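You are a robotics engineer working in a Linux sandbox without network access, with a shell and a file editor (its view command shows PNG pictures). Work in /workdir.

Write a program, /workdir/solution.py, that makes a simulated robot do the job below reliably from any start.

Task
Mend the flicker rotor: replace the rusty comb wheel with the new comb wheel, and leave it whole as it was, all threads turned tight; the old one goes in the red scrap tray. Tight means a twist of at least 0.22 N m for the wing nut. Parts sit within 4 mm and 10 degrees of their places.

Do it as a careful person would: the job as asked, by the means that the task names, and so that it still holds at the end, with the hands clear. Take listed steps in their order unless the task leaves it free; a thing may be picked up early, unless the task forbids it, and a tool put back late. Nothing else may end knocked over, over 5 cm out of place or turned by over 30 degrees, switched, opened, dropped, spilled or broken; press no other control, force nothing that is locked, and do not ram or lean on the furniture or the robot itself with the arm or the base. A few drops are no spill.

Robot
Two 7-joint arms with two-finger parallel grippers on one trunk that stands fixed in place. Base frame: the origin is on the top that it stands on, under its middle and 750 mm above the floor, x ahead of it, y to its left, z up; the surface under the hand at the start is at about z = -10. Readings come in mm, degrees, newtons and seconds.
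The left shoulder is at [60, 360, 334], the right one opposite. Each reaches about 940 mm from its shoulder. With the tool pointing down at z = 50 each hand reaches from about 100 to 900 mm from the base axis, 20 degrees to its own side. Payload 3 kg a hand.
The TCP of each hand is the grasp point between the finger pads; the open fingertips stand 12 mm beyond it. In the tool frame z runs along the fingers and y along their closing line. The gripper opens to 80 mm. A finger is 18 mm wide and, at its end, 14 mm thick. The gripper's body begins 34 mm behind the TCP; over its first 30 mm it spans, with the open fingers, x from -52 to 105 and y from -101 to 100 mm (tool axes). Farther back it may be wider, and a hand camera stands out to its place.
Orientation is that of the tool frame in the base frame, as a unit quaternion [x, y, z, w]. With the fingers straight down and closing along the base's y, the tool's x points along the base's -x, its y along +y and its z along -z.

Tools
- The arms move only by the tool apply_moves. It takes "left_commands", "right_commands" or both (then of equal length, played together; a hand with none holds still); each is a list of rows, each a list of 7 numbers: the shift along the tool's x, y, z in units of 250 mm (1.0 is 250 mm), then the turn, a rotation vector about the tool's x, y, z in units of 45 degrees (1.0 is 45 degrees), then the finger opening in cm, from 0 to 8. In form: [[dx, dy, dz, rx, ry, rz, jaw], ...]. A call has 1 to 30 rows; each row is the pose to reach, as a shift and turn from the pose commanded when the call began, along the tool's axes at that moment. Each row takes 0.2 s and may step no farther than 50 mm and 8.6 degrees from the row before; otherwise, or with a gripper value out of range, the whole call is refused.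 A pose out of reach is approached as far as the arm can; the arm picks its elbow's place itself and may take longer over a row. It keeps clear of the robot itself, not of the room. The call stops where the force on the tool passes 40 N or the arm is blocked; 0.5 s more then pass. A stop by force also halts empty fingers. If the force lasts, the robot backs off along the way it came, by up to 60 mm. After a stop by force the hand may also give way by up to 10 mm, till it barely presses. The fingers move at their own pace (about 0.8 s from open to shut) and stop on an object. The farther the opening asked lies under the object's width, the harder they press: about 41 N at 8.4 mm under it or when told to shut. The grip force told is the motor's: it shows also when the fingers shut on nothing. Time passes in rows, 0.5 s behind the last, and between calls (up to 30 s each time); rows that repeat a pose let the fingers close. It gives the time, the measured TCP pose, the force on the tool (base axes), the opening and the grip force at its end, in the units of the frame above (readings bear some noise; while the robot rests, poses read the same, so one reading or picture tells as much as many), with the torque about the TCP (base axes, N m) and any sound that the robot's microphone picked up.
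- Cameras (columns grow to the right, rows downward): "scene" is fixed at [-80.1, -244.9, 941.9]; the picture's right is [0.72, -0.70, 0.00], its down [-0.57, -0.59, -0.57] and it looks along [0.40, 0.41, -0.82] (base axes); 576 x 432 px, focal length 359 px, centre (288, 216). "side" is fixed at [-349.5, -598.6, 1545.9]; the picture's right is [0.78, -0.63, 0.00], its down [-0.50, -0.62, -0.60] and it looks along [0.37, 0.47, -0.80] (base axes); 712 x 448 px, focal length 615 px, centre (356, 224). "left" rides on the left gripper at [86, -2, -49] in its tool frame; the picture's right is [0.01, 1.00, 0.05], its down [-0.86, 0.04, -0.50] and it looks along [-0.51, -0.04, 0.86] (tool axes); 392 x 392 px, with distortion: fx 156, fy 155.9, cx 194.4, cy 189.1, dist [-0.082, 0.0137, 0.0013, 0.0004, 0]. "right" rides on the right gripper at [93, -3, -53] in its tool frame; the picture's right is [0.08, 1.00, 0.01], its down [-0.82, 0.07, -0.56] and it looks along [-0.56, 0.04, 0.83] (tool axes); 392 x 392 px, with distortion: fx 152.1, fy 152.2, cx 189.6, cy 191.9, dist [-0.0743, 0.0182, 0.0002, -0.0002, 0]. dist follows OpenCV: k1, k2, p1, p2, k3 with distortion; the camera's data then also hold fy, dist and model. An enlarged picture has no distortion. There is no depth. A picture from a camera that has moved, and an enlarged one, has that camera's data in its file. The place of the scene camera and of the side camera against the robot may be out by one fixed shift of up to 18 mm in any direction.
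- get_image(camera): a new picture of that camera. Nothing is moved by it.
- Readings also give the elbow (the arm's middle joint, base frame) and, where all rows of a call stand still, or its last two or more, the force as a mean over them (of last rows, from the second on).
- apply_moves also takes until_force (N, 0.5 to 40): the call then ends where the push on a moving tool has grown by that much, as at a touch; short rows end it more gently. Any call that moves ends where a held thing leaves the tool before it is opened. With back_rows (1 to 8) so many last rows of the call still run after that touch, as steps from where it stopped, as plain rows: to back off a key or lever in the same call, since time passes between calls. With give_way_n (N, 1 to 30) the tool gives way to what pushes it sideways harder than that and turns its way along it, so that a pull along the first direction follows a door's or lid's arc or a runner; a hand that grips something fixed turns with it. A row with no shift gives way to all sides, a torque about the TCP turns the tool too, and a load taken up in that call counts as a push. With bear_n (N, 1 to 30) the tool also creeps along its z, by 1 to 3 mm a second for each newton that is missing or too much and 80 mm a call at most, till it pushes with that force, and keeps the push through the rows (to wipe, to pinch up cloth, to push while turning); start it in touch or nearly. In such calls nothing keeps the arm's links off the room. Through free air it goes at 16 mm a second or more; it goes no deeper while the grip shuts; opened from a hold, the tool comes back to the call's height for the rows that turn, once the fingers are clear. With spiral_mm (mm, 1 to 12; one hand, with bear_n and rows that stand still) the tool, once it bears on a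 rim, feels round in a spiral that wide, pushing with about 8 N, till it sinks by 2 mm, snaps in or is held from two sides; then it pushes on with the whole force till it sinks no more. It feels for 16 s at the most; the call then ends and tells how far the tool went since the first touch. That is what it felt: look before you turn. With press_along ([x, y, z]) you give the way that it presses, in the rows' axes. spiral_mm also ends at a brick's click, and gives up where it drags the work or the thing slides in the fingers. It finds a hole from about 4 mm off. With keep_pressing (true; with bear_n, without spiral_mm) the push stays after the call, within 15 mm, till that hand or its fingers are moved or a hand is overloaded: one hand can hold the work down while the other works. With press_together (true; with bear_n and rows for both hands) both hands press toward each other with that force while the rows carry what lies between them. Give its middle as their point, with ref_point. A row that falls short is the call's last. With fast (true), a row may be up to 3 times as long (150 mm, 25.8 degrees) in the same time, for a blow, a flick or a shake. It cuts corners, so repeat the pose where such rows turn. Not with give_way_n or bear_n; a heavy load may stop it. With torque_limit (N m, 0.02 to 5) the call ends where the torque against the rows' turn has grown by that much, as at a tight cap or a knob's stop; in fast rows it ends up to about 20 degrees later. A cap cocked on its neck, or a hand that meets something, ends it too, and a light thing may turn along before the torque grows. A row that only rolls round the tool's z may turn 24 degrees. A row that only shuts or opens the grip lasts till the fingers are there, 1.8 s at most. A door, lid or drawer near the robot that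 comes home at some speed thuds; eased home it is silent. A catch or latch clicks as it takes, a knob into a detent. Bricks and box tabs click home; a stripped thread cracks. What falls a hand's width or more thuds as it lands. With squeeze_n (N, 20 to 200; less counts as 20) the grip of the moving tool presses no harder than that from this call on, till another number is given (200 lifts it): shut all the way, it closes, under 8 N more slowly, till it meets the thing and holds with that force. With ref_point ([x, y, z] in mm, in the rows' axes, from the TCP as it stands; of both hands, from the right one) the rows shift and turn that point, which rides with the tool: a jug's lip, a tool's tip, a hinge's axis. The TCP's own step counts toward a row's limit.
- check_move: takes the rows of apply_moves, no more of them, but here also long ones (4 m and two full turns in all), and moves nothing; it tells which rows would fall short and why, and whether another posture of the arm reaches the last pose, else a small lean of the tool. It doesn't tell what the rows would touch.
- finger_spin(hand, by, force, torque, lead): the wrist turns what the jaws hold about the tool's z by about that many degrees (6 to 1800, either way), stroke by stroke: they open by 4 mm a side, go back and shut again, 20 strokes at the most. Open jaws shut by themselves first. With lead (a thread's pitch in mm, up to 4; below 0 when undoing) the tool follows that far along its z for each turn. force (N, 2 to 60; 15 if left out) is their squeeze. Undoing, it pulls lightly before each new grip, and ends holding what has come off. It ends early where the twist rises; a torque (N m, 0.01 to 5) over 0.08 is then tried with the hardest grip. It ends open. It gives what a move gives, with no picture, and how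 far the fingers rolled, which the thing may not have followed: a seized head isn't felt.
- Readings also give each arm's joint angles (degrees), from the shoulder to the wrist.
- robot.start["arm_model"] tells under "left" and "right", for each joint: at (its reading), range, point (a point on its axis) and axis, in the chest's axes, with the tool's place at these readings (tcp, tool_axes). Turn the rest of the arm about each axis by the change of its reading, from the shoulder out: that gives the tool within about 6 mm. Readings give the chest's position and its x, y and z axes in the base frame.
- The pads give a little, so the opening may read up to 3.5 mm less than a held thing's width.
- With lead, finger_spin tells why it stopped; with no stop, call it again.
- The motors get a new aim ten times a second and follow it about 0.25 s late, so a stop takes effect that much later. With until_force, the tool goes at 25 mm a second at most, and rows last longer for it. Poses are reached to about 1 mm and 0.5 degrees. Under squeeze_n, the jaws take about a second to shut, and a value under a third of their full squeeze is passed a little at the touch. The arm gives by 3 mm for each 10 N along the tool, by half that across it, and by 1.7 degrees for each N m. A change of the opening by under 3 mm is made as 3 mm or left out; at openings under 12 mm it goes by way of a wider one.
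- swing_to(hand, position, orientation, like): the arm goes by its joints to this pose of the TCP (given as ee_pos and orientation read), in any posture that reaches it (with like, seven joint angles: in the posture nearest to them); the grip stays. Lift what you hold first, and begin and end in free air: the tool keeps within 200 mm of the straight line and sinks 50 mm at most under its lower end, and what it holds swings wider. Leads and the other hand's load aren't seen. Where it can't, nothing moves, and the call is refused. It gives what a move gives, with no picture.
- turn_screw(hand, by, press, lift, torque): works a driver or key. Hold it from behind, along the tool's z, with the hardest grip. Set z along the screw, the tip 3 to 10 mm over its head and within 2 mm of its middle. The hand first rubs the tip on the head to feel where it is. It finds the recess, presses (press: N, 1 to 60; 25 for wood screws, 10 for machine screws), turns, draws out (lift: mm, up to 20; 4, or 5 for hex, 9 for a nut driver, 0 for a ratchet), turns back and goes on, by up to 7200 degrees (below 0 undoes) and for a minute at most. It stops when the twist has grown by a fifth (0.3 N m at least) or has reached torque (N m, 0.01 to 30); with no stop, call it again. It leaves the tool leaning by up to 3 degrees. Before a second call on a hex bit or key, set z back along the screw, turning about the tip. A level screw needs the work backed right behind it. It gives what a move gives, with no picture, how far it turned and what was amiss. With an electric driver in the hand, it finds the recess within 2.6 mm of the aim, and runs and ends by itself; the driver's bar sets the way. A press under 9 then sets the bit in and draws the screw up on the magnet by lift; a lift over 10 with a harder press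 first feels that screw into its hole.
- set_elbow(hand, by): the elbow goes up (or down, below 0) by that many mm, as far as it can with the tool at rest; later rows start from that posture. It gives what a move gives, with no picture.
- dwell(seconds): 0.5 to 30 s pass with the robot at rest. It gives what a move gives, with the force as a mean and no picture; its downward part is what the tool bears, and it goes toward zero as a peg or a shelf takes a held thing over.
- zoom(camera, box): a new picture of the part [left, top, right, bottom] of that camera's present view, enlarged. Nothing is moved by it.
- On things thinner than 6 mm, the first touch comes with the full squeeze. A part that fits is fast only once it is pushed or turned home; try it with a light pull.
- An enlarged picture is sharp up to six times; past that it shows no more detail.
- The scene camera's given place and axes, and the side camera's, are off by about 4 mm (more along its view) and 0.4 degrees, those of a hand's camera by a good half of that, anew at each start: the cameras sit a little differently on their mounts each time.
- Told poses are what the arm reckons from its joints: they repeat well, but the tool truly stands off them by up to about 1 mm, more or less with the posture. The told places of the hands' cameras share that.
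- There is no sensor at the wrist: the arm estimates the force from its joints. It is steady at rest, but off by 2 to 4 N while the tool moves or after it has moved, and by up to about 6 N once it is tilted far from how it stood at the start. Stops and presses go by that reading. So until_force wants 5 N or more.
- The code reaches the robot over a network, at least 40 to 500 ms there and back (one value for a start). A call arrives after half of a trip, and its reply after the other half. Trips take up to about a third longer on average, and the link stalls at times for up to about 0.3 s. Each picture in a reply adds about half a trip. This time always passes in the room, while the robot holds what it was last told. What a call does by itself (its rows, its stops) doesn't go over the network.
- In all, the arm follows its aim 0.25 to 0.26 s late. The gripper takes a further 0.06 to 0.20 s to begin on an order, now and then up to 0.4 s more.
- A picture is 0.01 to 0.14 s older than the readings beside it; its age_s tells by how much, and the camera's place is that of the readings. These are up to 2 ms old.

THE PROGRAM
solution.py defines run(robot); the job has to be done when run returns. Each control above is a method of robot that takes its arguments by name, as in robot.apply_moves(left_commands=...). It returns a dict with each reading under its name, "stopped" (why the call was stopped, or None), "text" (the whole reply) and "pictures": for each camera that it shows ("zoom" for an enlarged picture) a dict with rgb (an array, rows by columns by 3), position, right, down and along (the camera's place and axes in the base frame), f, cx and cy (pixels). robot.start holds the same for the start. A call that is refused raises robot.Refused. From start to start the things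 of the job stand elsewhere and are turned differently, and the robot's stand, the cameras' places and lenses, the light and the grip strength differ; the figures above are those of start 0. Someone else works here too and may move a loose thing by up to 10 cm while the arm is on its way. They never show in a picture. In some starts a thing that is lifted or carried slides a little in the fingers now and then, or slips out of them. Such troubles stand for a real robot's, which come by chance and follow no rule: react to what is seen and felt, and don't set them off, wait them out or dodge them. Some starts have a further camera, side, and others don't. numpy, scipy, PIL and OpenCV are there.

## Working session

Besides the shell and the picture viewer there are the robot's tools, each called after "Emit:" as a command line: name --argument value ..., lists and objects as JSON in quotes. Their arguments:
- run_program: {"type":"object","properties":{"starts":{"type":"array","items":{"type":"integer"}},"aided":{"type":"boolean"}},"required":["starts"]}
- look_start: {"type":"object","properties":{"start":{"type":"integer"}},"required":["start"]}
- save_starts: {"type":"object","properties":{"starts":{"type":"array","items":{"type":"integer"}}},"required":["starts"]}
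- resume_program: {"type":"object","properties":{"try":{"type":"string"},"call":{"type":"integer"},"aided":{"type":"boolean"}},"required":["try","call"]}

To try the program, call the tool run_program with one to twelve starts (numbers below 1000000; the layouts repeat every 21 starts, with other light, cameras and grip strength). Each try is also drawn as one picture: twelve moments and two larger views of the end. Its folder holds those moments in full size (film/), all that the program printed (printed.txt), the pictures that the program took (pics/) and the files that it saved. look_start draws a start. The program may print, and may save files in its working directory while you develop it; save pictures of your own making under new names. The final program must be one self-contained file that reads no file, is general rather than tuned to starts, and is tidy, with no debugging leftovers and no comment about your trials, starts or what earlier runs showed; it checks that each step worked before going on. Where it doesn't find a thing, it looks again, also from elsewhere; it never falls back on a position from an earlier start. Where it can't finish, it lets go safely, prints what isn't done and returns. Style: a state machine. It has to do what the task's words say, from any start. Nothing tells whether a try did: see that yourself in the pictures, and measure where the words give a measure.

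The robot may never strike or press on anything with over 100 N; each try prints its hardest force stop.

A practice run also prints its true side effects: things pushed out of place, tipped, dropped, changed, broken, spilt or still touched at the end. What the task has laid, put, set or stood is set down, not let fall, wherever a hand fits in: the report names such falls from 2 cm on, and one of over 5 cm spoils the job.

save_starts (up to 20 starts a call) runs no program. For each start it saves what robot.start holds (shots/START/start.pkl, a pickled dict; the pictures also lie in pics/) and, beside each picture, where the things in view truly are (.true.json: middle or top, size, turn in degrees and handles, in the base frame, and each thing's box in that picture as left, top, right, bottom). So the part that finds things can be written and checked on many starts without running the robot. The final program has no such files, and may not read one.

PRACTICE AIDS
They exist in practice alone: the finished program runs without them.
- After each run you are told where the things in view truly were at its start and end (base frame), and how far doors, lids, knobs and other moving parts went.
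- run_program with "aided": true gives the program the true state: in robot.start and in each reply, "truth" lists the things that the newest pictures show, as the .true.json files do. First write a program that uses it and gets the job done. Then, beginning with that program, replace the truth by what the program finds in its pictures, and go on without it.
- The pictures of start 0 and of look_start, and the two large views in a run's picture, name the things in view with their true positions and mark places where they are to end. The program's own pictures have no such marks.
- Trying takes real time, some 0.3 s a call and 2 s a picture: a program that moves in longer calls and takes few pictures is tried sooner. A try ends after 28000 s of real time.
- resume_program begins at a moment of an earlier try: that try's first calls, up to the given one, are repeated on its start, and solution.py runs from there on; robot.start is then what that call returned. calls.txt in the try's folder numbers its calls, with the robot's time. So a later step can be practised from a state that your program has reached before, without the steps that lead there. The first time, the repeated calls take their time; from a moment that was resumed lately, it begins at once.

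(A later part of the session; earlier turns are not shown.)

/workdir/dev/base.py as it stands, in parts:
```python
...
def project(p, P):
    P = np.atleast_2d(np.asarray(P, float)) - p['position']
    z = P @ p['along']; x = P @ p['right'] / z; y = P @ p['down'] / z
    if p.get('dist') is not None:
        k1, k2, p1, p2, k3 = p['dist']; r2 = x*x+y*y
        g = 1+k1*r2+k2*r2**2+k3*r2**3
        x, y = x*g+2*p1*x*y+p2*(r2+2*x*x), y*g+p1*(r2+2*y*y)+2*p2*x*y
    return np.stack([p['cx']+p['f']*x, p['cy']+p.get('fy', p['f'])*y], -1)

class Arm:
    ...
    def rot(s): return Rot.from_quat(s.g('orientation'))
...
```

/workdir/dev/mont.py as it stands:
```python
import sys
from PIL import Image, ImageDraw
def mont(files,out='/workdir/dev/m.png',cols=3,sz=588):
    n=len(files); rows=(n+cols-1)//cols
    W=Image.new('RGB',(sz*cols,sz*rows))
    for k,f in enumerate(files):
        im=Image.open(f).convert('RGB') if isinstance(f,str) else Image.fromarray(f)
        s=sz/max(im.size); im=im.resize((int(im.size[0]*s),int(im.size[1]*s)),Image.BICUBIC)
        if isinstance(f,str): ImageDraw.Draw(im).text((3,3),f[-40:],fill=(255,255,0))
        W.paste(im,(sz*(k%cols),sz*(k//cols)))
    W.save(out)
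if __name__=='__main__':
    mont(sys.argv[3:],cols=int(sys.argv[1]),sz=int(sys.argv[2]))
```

```bash
mkdir -p /workdir/dev/src; cd /workdir/dev; cat > src/00_head.py <<'E'
"""Mends the flicker rotor: swaps the rusty comb wheel for the new one.

The right arm does the work and finds everything with its own camera, by fitting
edge models of the parts to the pictures. The job is a state machine (class Mend).
Units are mm, degrees, N and N m; places are in the robot's base frame.
"""
from dataclasses import dataclass, field, replace

import cv2
import numpy as np
from scipy import ndimage
from scipy.spatial.transform import Rotation

UP = np.array([0.0, 0.0, 1.0])


def turn(axis, degrees):
    """The matrix of a turn about the axis 'x', 'y' or 'z'."""
    return Rotation.from_euler(axis, degrees, degrees=True).as_matrix()


def twist(vector):
    """The matrix of a rotation vector given in degrees."""
    return Rotation.from_rotvec(vector, degrees=True).as_matrix()


def wrap(angle, period=360.0):
    return (angle + period / 2) % period - period / 2


def bearing(vector):
    return float(np.degrees(np.arctan2(vector[1], vector[0])))


def apart(a, b):
    """The level distance between two places."""
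    return float(np.hypot(a[0] - b[0], a[1] - b[1]))


def at_height(place, z):
    return np.array([place[0], place[1], z], float)


def box_corners(x, y, z):
    return np.array([[a, b, c] for a in x for b in y for c in z], float)


@dataclass(frozen=True)
class Pose:
    """Where a part is: the middle of its foot, its axes, and its size against its model."""
    pos: np.ndarray
    rot: np.ndarray
    scale: float = 1.0

    def apply(self, points):
        return self.pos + self.scale * np.asarray(points, float) @ self.rot.T

    def local(self, points):
        return (points - self.pos) @ self.rot / self.scale

    def moved(self, step):
        """The pose after a step of x, y, z, turns about x, y, z, and percent of size."""
        return Pose(self.pos + step[:3], twist(step[3:6]) @ self.rot, self.scale + step[6] / 100)

    @property
    def yaw(self):
        return bearing(self.rot[:, 0])

    @property
    def tilt(self):
        return float(np.degrees(np.arccos(np.clip(self.rot[2, 2], -1, 1))))


E
cat > src/10_shapes.py <<'E'
# ---------------------------------------------------------------- models of the parts
# Proportions for a comb wheel 96 mm across; the true size is measured on the rotor.

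def circle(radius, z, count):
    """Edge points of a level circle, as rows of place and direction."""
    a = (np.arange(count) + 0.5) * 2 * np.pi / count
    return np.stack([radius * np.cos(a), radius * np.sin(a), z + 0 * a, -np.sin(a), np.cos(a), 0 * a], 1)


def polyline(corners, gap):
    """Edge points along a chain of straight edges."""
    corners, rows = np.array(corners, float), []
    for a, b in zip(corners, corners[1:]):
        length = np.linalg.norm(b - a)
        count = max(2, round(length / gap))
        rows += [[*(a + (b - a) * (k + 0.5) / count), *((b - a) / length)] for k in range(count)]
    return np.array(rows)


def all_round(edges, count):
    turns = [turn('z', 360 * k / count) for k in range(count)]
    return np.vstack([np.hstack([edges[:, :3] @ t.T, edges[:, 3:] @ t.T]) for t in turns])


def square(half, z):
    return all_round(polyline([[half, 1 - half, z], [half, half - 1, z]], 1.7), 4)


@dataclass(frozen=True, eq=False)
class Shape:
    """A part's sharp edges, and its solid drums (radius, foot, top), which may hide them."""
    edges: np.ndarray
    drums: tuple

    def raised(self, z):
        return Shape(self.edges + [0, 0, z, 0, 0, 0], tuple((r, a + z, b + z) for r, a, b in self.drums))

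    def __add__(self, other):
        return Shape(np.vstack([self.edges, other.edges]), self.drums + other.drums)

    def seen_from(self, eye):
        """The edges and outlines that show to an eye, all in the shape's own axes."""
        rows = [self.edges]
        for radius, foot, top in self.drums:
            away = np.hypot(eye[0], eye[1])
            if away > 2 * radius and top - foot > 8:
                for a in np.arctan2(eye[1], eye[0]) + np.array([-1, 1]) * np.arccos(radius / away):
                    x, y = radius * np.cos(a), radius * np.sin(a)
                    rows.append(polyline([[x, y, foot], [x, y, top]], 4))
        edges = np.vstack(rows)
        ray = eye - edges[:, :3]
        ray /= np.linalg.norm(ray, axis=1, keepdims=True)
        probes = edges[:, None, :3] + ray[:, None] * np.arange(1, 60, 1.5)[:, None]
        reach, height = np.hypot(probes[..., 0], probes[..., 1]), probes[..., 2]
        hidden = np.zeros(len(edges), bool)
        for radius, foot, top in self.drums:
            hidden |= ((reach < radius - 0.15) & (height > foot) & (height < top - 0.1)).any(1)
        return edges[~hidden]


TINE_R, TINE_HALF, TINE_H = 48.0, 2.9, 1.5
HUB_R, HUB_H, BORE_HALF = 15.3, 15.3, 6.0
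SPACER_R, SPACER_H = 13.9, 11.7
DISC_R, DISC_H = 18.2, 5.8
BOSS_R, BOSS_H = 8.6, 12.5

TINES = all_round(polyline([[17, -TINE_HALF, TINE_H], [TINE_R, -TINE_HALF, TINE_H],
                            [TINE_R, TINE_HALF, TINE_H], [17, TINE_HALF, TINE_H]], 7), 12)
WHEEL = Shape(np.vstack([TINES, circle(HUB_R, HUB_H, 40), square(BORE_HALF, HUB_H)]), ((HUB_R, 0, HUB_H),))
DISC = Shape(np.vstack([circle(DISC_R, DISC_H, 48), circle(DISC_R, 0, 48), circle(4.0, DISC_H, 12)]),
             ((DISC_R, 0, DISC_H),))


E
cat > src/20_vision.py <<'E'
# ---------------------------------------------------------------- seeing

class View:
    """A picture of the hand camera, with the tool's pose and the picture's edge directions."""

    def __init__(self, picture, tool, jaw, mount):
        self.rgb = picture['rgb'].astype(np.float32)
        self.size = np.array(self.rgb.shape[1::-1])
        self.focal = np.array([picture['f'], picture.get('fy') or picture['f']])
        self.centre = np.array([picture['cx'], picture['cy']]) - 0.5
        self.dist = picture.get('dist')
        self.tool = tool
        self.told_eye = np.array(picture['position'], float)
        self.told_axes = np.array([picture['right'], picture['down'], picture['along']], float).T
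        self.set_mount(mount)

        smooth = cv2.GaussianBlur(np.sqrt(self.rgb + 8) * 20, (0, 0), 1.0)
        gx, gy = cv2.Sobel(smooth, -1, 1, 0) / 8, cv2.Sobel(smooth, -1, 0, 1) / 8
        xx, yy, xy = (gx * gx).mean(2), (gy * gy).mean(2), (gx * gy).mean(2)
        self.noise = max(0.5, 2.0 * float(np.sqrt(np.percentile(xx + yy, 35))))
        self.tensor = np.dstack([xx, yy, xy])
        self.field = np.dstack([xx - yy, 2 * xy]) / (xx + yy + self.noise ** 2)[..., None]
        self.open = self._beside_hand(jaw)
        self.field[~self.open] = 0

    def set_mount(self, mount):
        """Corrects the camera's told place by a shift and a turn in the tool's axes."""
        self.eye = self.told_eye + self.tool.rot @ mount[:3]
        self.axes = twist(self.tool.rot @ mount[3:]) @ self.told_axes

    def _beside_hand(self, jaw):
        """The pixels that the hand's own fingers and body leave open."""
        blocks = [box_corners((-30, 30), (-45, 45), (-60, -33))]
        for side in (-1, 1):
            tip = box_corners((-10, 10), (side * (jaw / 2 - 0.5), side * (jaw / 2 + 15)), (-12, 13))
            root = box_corners((-12, 12), (side * (jaw / 2 + 10), side * (jaw / 2 + 32)), (-34,))
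            blocks += [tip, np.vstack([tip[tip[:, 2] < 0], root])]
        mask = np.ones(self.rgb.shape[:2], np.uint8)
        for block in blocks:
            pixels = np.clip(self.project(self.tool.apply(block)), -20000, 20000)
            cv2.fillConvexPoly(mask, cv2.convexHull(pixels.astype(np.int32)), 0)
        rows, columns = np.mgrid[0:self.size[1]:4, 0:self.size[0]:4]
        rays = self.rays(np.stack([columns.ravel(), rows.ravel()], 1)) @ self.tool.rot
        eye = self.tool.local(self.eye)
        under_body = rays[:, 2] * (eye[0] - 28) > -rays[:, 0] * (-32 - eye[2])
        under_body = cv2.resize(under_body.reshape(rows.shape).astype(np.uint8), tuple(self.size))
        return (mask & under_body).astype(bool)

    def project(self, points):
        local = (np.asarray(points, float) - self.eye) @ self.axes
        flat = local[..., :2] / np.maximum(local[..., 2:], 1.0)
        if self.dist is not None:
            k1, k2, p1, p2, k3 = self.dist
            x, y = flat[..., 0], flat[..., 1]
            r2 = np.minimum(x * x + y * y, 4.0)
            gain = 1 + r2 * (k1 + r2 * (k2 + r2 * k3))
            flat = np.stack([x * gain + 2 * p1 * x * y + p2 * (r2 + 2 * x * x),
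                             y * gain + 2 * p2 * x * y + p1 * (r2 + 2 * y * y)], -1)
        return self.centre + self.focal * flat

    def rays(self, pixels):
        flat = (np.atleast_2d(pixels) - self.centre) / self.focal
        if self.dist is not None:
            flat = cv2.undistortPoints(flat[:, None], np.eye(3), np.array(self.dist, float))[:, 0]
        return np.column_stack([flat, np.ones(len(flat))]) @ self.axes.T

    def on_level(self, pixels, z):
        """Where the pixels' rays meet the height z."""
        rays = self.rays(pixels)
        return self.eye + rays * (z - self.eye[2]) / np.minimum(rays[:, 2:], -0.05)

    def shows(self, pixels):
        inside = ((pixels > 2) & (pixels < self.size - 3)).all(-1)
        index = np.where(inside[..., None], pixels + 0.5, 0).astype(int)
        return inside & self.open[index[..., 1], index[..., 0]]

    @staticmethod
    def sample(layer, pixels):
        grid = pixels.astype(np.float32).reshape(len(pixels), -1, 2)
        values = cv2.remap(layer, grid, None, cv2.INTER_LINEAR, borderMode=cv2.BORDER_REPLICATE)
        return values.reshape(*pixels.shape[:-1], -1)

    def colour(self, points):
        """The median colour at those of the points that show, or None."""
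        pixels = self.project(points)
        pixels = pixels[self.shows(pixels)]
        return np.median(self.sample(self.rgb, pixels), 0) if len(pixels) > 3 else None

    def outline(self, shape, pose):
        """The shape's unhidden edge points, their pixels, and their normals in the picture."""
        edges = shape.seen_from(pose.local(self.eye))
        pixels = self.project(pose.apply(edges[:, :3]))
        along = self.project(pose.apply(edges[:, :3] + 0.1 * edges[:, 3:])) - pixels
        along /= np.linalg.norm(along, axis=1, keepdims=True) + 1e-9
        return edges[:, :3], pixels, along[:, ::-1] * [1, -1]

    def score(self, shape, pose):
        """How well the picture's edges agree with the shape at this pose: 0 by chance, 1 at best."""
        _, pixels, normals = self.outline(shape, pose)
        shown = self.shows(pixels)
        if shown.sum() < 8:
            return 0.0
        agree = (self.sample(self.field, pixels[shown]) * doubled(normals[shown])).sum()
        return float(agree / max(shown.sum(), 0.7 * len(shown)))

    def match(self, shape, pose, reach):
        """Pairs the shape's edge points with edges of the picture at most `reach` pixels off."""
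        points, pixels, normals = self.outline(shape, pose)
        shown = self.shows(pixels + reach * normals) & self.shows(pixels - reach * normals)
        points, pixels, normals = points[shown], pixels[shown], normals[shown]
        if not len(points):
            return points, pixels, normals, np.zeros(0)
        steps = np.arange(-reach, reach + 0.1, 0.25)
        xx, yy, xy = self.sample(self.tensor, pixels[:, None] + normals[:, None] * steps[:, None]).transpose(2, 0, 1)
        cos, sin = doubled(normals).T[..., None]
        strength = ndimage.gaussian_filter1d(np.sqrt(np.maximum(0, (xx - yy) * cos + 2 * xy * sin)), 2, axis=1)
        peak = np.zeros(strength.shape, bool)
        peak[:, 1:-1] = (strength[:, 1:-1] >= strength[:, :-2]) & (strength[:, 1:-1] > strength[:, 2:])
        merit = peak * strength / (strength + 3 * self.noise) * np.exp(-0.7 * (steps / reach) ** 2)
        best = merit.argmax(1)
        found = (peak * strength)[np.arange(len(best)), best]
        return points, pixels + normals * steps[best, None], normals, found ** 2 / (found ** 2 + 2 * self.noise ** 2)

    def search(self, shape, guesses, radius, count=4):
        """The best poses for the shape: one of the guesses, shifted on the level by up to `radius`."""
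        start, tile = guesses[0].pos, 64
        rim = self.project(start + circle(radius, 0, 24)[:, :3])
        low, high = np.maximum(rim.min(0), 0).astype(int), np.minimum(rim.max(0) + 1, self.size).astype(int)
        pad = int(self.size.max())
        layer = cv2.copyMakeBorder(cv2.GaussianBlur(self.field, (0, 0), 1.0), pad, pad, pad, pad, cv2.BORDER_CONSTANT)
        found = []
        for top in range(low[1], high[1], tile):
            for left in range(low[0], high[0], tile):
                corner = np.array([left, top])
                span = np.minimum(tile, high - corner)
                middle = corner + span // 2
                anchor = self.on_level(middle, start[2])[0]
                if apart(anchor, self.eye) > 4 * (self.eye[2] - start[2]):
                    continue
                for guess in guesses:
                    _, pixels, normals = self.outline(shape, replace(guess, pos=anchor))
                    offsets = np.rint(pixels - self.project(anchor)).astype(int)
                    near = (np.abs(offsets) < pad).all(1)
                    if near.sum() < 8:
                        continue
                    offsets, first, last = offsets[near], offsets[near].min(0), offsets[near].max(0)
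                    stamp = np.zeros((*(last - first + 1)[::-1], 2), np.float32)
                    np.add.at(stamp, tuple((offsets - first).T[::-1]), doubled(normals[near]) / len(near))
                    a, b = pad + corner + first, pad + corner + span + last
                    _, merit, _, where = cv2.minMaxLoc(cv2.matchTemplate(layer[a[1]:b[1], a[0]:b[0]], stamp, cv2.TM_CCORR))
                    found.append((merit, replace(guess, pos=self.on_level(corner + where, start[2])[0])))
        best = []
        for _, pose in sorted(found, key=lambda item: -item[0]):
            if apart(pose.pos, start) <= 1.5 * radius and all(apart(pose.pos, p.pos) > min(12, radius / 3) for p in best):
                best.append(pose)
                if len(best) == count:
                    break
        return best


def doubled(normals):
    """Unit vectors at twice the normals' angle, so that an edge's two senses are the same."""
    return np.stack([normals[:, 0] ** 2 - normals[:, 1] ** 2, 2 * normals[:, 0] * normals[:, 1]], 1)


def fit(views, shape, pose, slack, mount=None, reaches=(5, 4, 3, 2.5, 2, 2)):
    """Fits the shape's pose to the views' edges.

    slack tells how far each of x, y, z, the three turns and the size (percent) may be off;
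    0 keeps it fixed. If a mount is given, that correction of the camera is fitted too, in place.
    """
    slack = np.array([*slack, *([0] * 6 if mount is None else [3, 3, 3, 0.3, 0.3, 0.3])], float)
    free, state = np.flatnonzero(slack), np.zeros(13)
    if mount is not None:
        state[7:] = mount

    def posed(values):
        if mount is not None:
            for view in views:
                view.set_mount(values[7:])
        return pose.moved(values)

    def misses(values, pairs):
        now = posed(values)
        return np.concatenate([((view.project(now.apply(points)) - pixels) * normals).sum(1)
                               for view, (points, pixels, normals, _) in zip(views, pairs)])

    for reach in reaches:
        now = posed(state)
        pairs = [view.match(shape, now, reach) for view in views]
        trust = np.concatenate([pair[3] for pair in pairs])
        miss = misses(state, pairs)
        slope = np.stack([(misses(state + 0.01 * np.eye(13)[k], pairs) - miss) / 0.01 for k in free], 1)
        prior, step = 1 / slack[free] ** 2, np.zeros(len(free))
        for _ in range(4):
            weight = trust / (1 + ((miss + slope @ step) / (0.35 * reach)) ** 2)
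            step = -np.linalg.solve(slope.T * weight @ slope + np.diag(prior), slope.T @ (weight * miss) + prior * state[free])
        state[free] += step
    if mount is not None:
        mount[:] = state[7:]
    return posed(state)


E
cat > lib.py <<'E'
import glob, pickle, sys, re, time
import numpy as np
np.set_printoptions(precision=2, suppress=True, linewidth=170)
exec(''.join(open(f).read() for f in sorted(glob.glob('/workdir/dev/src/*.py'))))
from mont import mont
def draw(v, items, k=2):
    im = cv2.resize(np.clip(v.rgb*min(2.0, 110/v.rgb.mean()),0,255).astype(np.uint8), None, fx=k, fy=k, interpolation=cv2.INTER_CUBIC)
    m = cv2.resize(v.open.astype(np.uint8), None, fx=k, fy=k); cs,_ = cv2.findContours(1-m, cv2.RETR_LIST, cv2.CHAIN_APPROX_NONE); cv2.drawContours(im, cs, -1, (0,120,255), 1)
    for sh, po in items:
        for p in v.outline(sh, po)[1]: cv2.circle(im, tuple(np.rint(np.clip((p+.5)*k-.5,-999,9999)).astype(int)), 1, (0,255,0), -1)
    return im
def oldview(run, name, idx, mount=np.zeros(6)):
    """pictures of the exploring runs: tool pose from the printed line"""
    p = pickle.load(open(f'/workdir/runs/{run}/{name}.pkl','rb'))
    best=None
    for l in open(f'/workdir/runs/{run}/printed.txt'):
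        m = re.search(r'\| t [\d.]+ \[(.*?)\] yaw (\S+) z \[(.*?)\].* w ([\d.]+)', l)
        if not m: continue
        pos = np.array(m.group(1).split(), float); z = np.array(m.group(3).split(), float)/57.3; z = np.array([*z, -np.sqrt(1-z@z)])
        a = np.radians(float(m.group(2))); x = -np.array([np.cos(a), np.sin(a), 0]); x[2] = -(x@z)/z[2]; x /= np.linalg.norm(x)
        tool = Pose(pos, np.stack([x, np.cross(z, x), z], 1))
        e = np.linalg.norm(tool.local(p['position'])-[90,0,-51])
        if best is None or e<best[0]: best=(e,tool,float(m.group(4)))
    return View(p, best[1], best[2], mount)
E
cat > t1.py <<'E'
from lib import *
TOP = Shape(TINES, WHEEL.drums) + Shape(DISC.edges[:96], DISC.drums+((BOSS_R,DISC_H,DISC_H+7.9),(BOSS_R,DISC_H+7,DISC_H+13))).raised(HUB_H)
ims=[]; res={}
for run in ['010_start0','010_start7','010_start10','010_start15','010_start17']:
    T = pickle.load(open(f'../runs/{run}/truth.pkl','rb')); w = max([t for t in T if t['name']=='comb wheel'], key=lambda t:t['centre'][2])
    t0=time.time()
    for n in ['s0z','s1z','s1']:
        v = oldview(run,n,0)
        for sh,z in ((TOP,107),(WHEEL,-5)):
            c = v.search(sh, [Pose(np.array([300,0,z]), turn('z',a)) for a in range(0,30,5)], 600, 3)
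            c = [fit([v], sh, p, [9,9,0,0,0,9,3], reaches=(3,2,2)) for p in c]
            print('  ',n, z, [(round(v.score(sh,p),2), p.pos[:2].round().tolist()) for p in c], round(time.time()-t0,1))
    vs = [oldview(run,'r%dz'%k,0) for k in range(6)]
    g = Pose(np.array([*w['centre'][:2], w['foot_top_z'][0]]), turn('z', w['yaw']), w['size'][0]/96)
    print(run, 'truth', g.pos, g.yaw, round(g.scale,3))
    for v in vs:
        p = v.search(TOP,[g],12,1)[0]; p = fit([v],TOP,p,[9,9,9,0,0,5,0]); print('    ', p.pos-g.pos, round(v.score(TOP,p),2))
    mount=np.zeros(6); p = fit(vs,TOP,g,[9,9,9,0,0,5,4],mount,reaches=(16,14,12,10,8,6,5,4,3,3,2,2))
    print('  BA', p.pos-g.pos, round(p.yaw,1), round(p.scale,3), mount, [round(v.score(TOP,p),2) for v in vs]); res[run]=(p,mount)
    ims += [draw(vs[1],[(TOP,p)]), draw(oldview(run,'s1',0,mount),[(TOP,p)])]
pickle.dump({k:(p.pos,p.rot,p.scale,m) for k,(p,m) in res.items()},open('ba.pkl','wb'))
mont(ims[:2]+ims[6:],cols=3,sz=600)
E
python3 t1.py
```

```text
   s0z 107 [(0.23, [158.0, -286.0]), (0.18, [195.0, -255.0]), (0.24, [118.0, -64.0])] 0.7
   s0z -5 [(0.12, [157.0, -11.0]), (0.17, [156.0, -270.0]), (0.16, [111.0, -399.0])] 1.2
   s1z 107 [(0.65, [298.0, 185.0]), (0.2, [192.0, 240.0]), (0.16, [326.0, 298.0])] 1.9
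   s1z -5 [(0.88, [330.0, 339.0]), (0.29, [291.0, 195.0]), (0.21, [63.0, 274.0])] 2.4
   s1 107 [(0.56, [298.0, 185.0]), (0.32, [126.0, -160.0]), (0.22, [530.0, 216.0])] 2.8
   s1 -5 [(0.4, [330.0, 339.0]), (0.21, [63.0, -271.0]), (0.13, [563.0, 491.0])] 3.1
010_start0 truth [299. 188. 101.] -87.0 1.0
     [ 1.   -1.79 -2.11] 0.58
     [ 0.49  0.52 -3.08] 0.81
     [-1.12  0.02 -2.28] 0.73
     [-1.25 -1.82 -2.85] 0.76
     [ 0.33 -0.22 -2.85] 0.7
     [ 0.32 -0.16 -2.82] 0.71
  BA [-0.05 -0.82  1.39] -87.5 0.988 [-0.32  1.03 -2.92  0.09  0.25  0.01] [0.56, 0.79, 0.73, 0.78, 0.74, 0.75]
   s0z 107 [(0.13, [289.0, -186.0]), (0.15, [187.0, -252.0]), (0.15, [345.0, -55.0])] 0.6
   s0z -5 [(0.18, [345.0, -18.0]), (0.14, [148.0, -247.0]), (0.12, [116.0, -80.0])] 1.1
   s1z 107 [(0.69, [231.0, 148.0]), (0.28, [131.0, 197.0]), (0.22, [275.0, -1.0])] 1.8
   s1z -5 [(0.8, [72.0, 210.0]), (0.21, [192.0, 146.0]), (0.19, [359.0, 80.0])] 2.3
   s1 107 [(0.34, [233.0, 145.0]), (0.31, [525.0, 125.0]), (0.26, [185.0, -156.0])] 2.8
   s1 -5 [(0.59, [72.0, 210.0]), (0.25, [59.0, 279.0]), (0.16, [213.0, 136.0])] 3.1
010_start7 truth [233. 149. 113.] -81.0 1.031
     [-1.8  -0.87  4.05] 0.61
     [ 1.11 -3.25  3.84] 0.7
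     [ 3.55 -0.12  3.83] 0.7
     [1.38 2.09 4.03] 0.63
     [ 1.51 -0.15  4.49] 0.67
     [ 1.57 -0.08  4.5 ] 0.65
  BA [ 0.91 -0.55 -1.63] -80.4 1.061 [-0.52  0.26  1.1   0.2   0.31 -0.28] [0.63, 0.7, 0.72, 0.61, 0.75, 0.75]
   s0z 107 [(0.75, [314.0, -46.0]), (0.18, [423.0, -209.0]), (0.16, [418.0, -273.0])] 0.7
   s0z -5 [(0.23, [312.0, 17.0]), (0.2, [285.0, -90.0]), (0.19, [341.0, -93.0])] 1.2
   s1z 107 [(0.21, [189.0, 242.0]), (0.2, [433.0, 80.0]), (0.17, [304.0, 43.0])] 1.8
   s1z -5 [(0.85, [335.0, 237.0]), (0.19, [343.0, 0.0]), (0.18, [289.0, -4.0])] 2.3
   s1 107 [(0.62, [315.0, -44.0]), (0.27, [118.0, -163.0]), (0.12, [112.0, 58.0])] 2.8
   s1 -5 [(0.53, [335.0, 237.0]), (0.23, [57.0, -273.0]), (0.23, [322.0, -106.0])] 3.2
010_start10 truth [315. -46. 105.] -92.0 0.969
     [ 0.34  0.98 -1.15] 0.66
     [-0.77  1.03 -1.  ] 0.71
     [-1.17 -0.11 -1.2 ] 0.78
     [-0.01 -0.19 -0.61] 0.69
     [-0.81 -0.23 -1.17] 0.77
     [-0.89  0.57 -1.33] 0.75
  BA [-0.32  0.4   0.01] -92.5 0.97 [ 0.3  -0.59 -1.91 -0.13  0.32  0.13] [0.7, 0.72, 0.78, 0.72, 0.79, 0.81]
   s0z 107 [(0.81, [270.0, -18.0]), (0.21, [390.0, -62.0]), (0.18, [294.0, -96.0])] 0.7
   s0z -5 [(0.25, [232.0, -64.0]), (0.24, [243.0, 35.0]), (0.16, [290.0, -75.0])] 1.2
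   s1z 107 [(0.56, [269.0, -20.0]), (0.19, [187.0, 243.0]), (0.19, [272.0, 65.0])] 1.9
   s1z -5 [(0.92, [250.0, 255.0]), (0.19, [249.0, 29.0]), (0.21, [308.0, 22.0])] 2.4
   s1 107 [(0.65, [269.0, -21.0]), (0.26, [614.0, 185.0]), (0.18, [187.0, 238.0])] 2.9
   s1 -5 [(0.55, [250.0, 255.0]), (0.29, [251.0, -76.0]), (0.23, [629.0, 218.0])] 3.2
010_start15 truth [274. -15. 105.] -101.0 1.031
     [-4.44 -2.99  1.71] 0.55
     [ 2.83 -4.01  1.64] 0.78
     [3.72 3.18 1.96] 0.72
     [-2.05  5.03  1.89] 0.71
     [3.32 2.11 3.27] 0.71
     [ 2.94 -2.76  3.31] 0.76
  BA [-0.42  0.01 -0.93] -100.3 1.052 [-2.43  2.72 -0.06 -0.21  0.1  -0.11] [0.56, 0.76, 0.69, 0.71, 0.73, 0.79]
   s0z 107 [(0.15, [192.0, -245.0]), (0.24, [278.0, -8.0]), (0.2, [410.0, -29.0])] 0.6
   s0z -5 [(0.21, [216.0, 44.0]), (0.21, [270.0, 50.0]), (0.21, [64.0, -279.0])] 1.1
   s1z 107 [(0.71, [239.0, 99.0]), (0.19, [193.0, 246.0]), (0.22, [274.0, 7.0])] 1.9
   s1z -5 [(0.83, [333.0, 104.0]), (0.27, [199.0, 70.0]), (0.22, [219.0, 78.0])] 2.5
   s1 107 [(0.63, [239.0, 99.0]), (0.25, [198.0, -144.0]), (0.17, [558.0, 173.0])] 3.1
   s1 -5 [(0.42, [333.0, 105.0]), (0.26, [201.0, 67.0]), (0.2, [156.0, -256.0])] 3.4
010_start17 truth [239.  99. 101.] -85.0 0.969
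     [-1.6  -1.52 -2.45] 0.6
     [ 1.24 -1.19 -2.17] 0.65
     [ 0.94  1.3  -2.26] 0.75
     [-1.18  1.85 -1.99] 0.67
     [ 2.04  0.76 -1.4 ] 0.73
     [ 0.9  -2.17 -1.36] 0.69
  BA [-0.32  0.01 -0.43] -84.6 0.976 [-1.6   1.65 -3.66  0.02  0.52  0.07] [0.64, 0.65, 0.77, 0.69, 0.73, 0.73]
```

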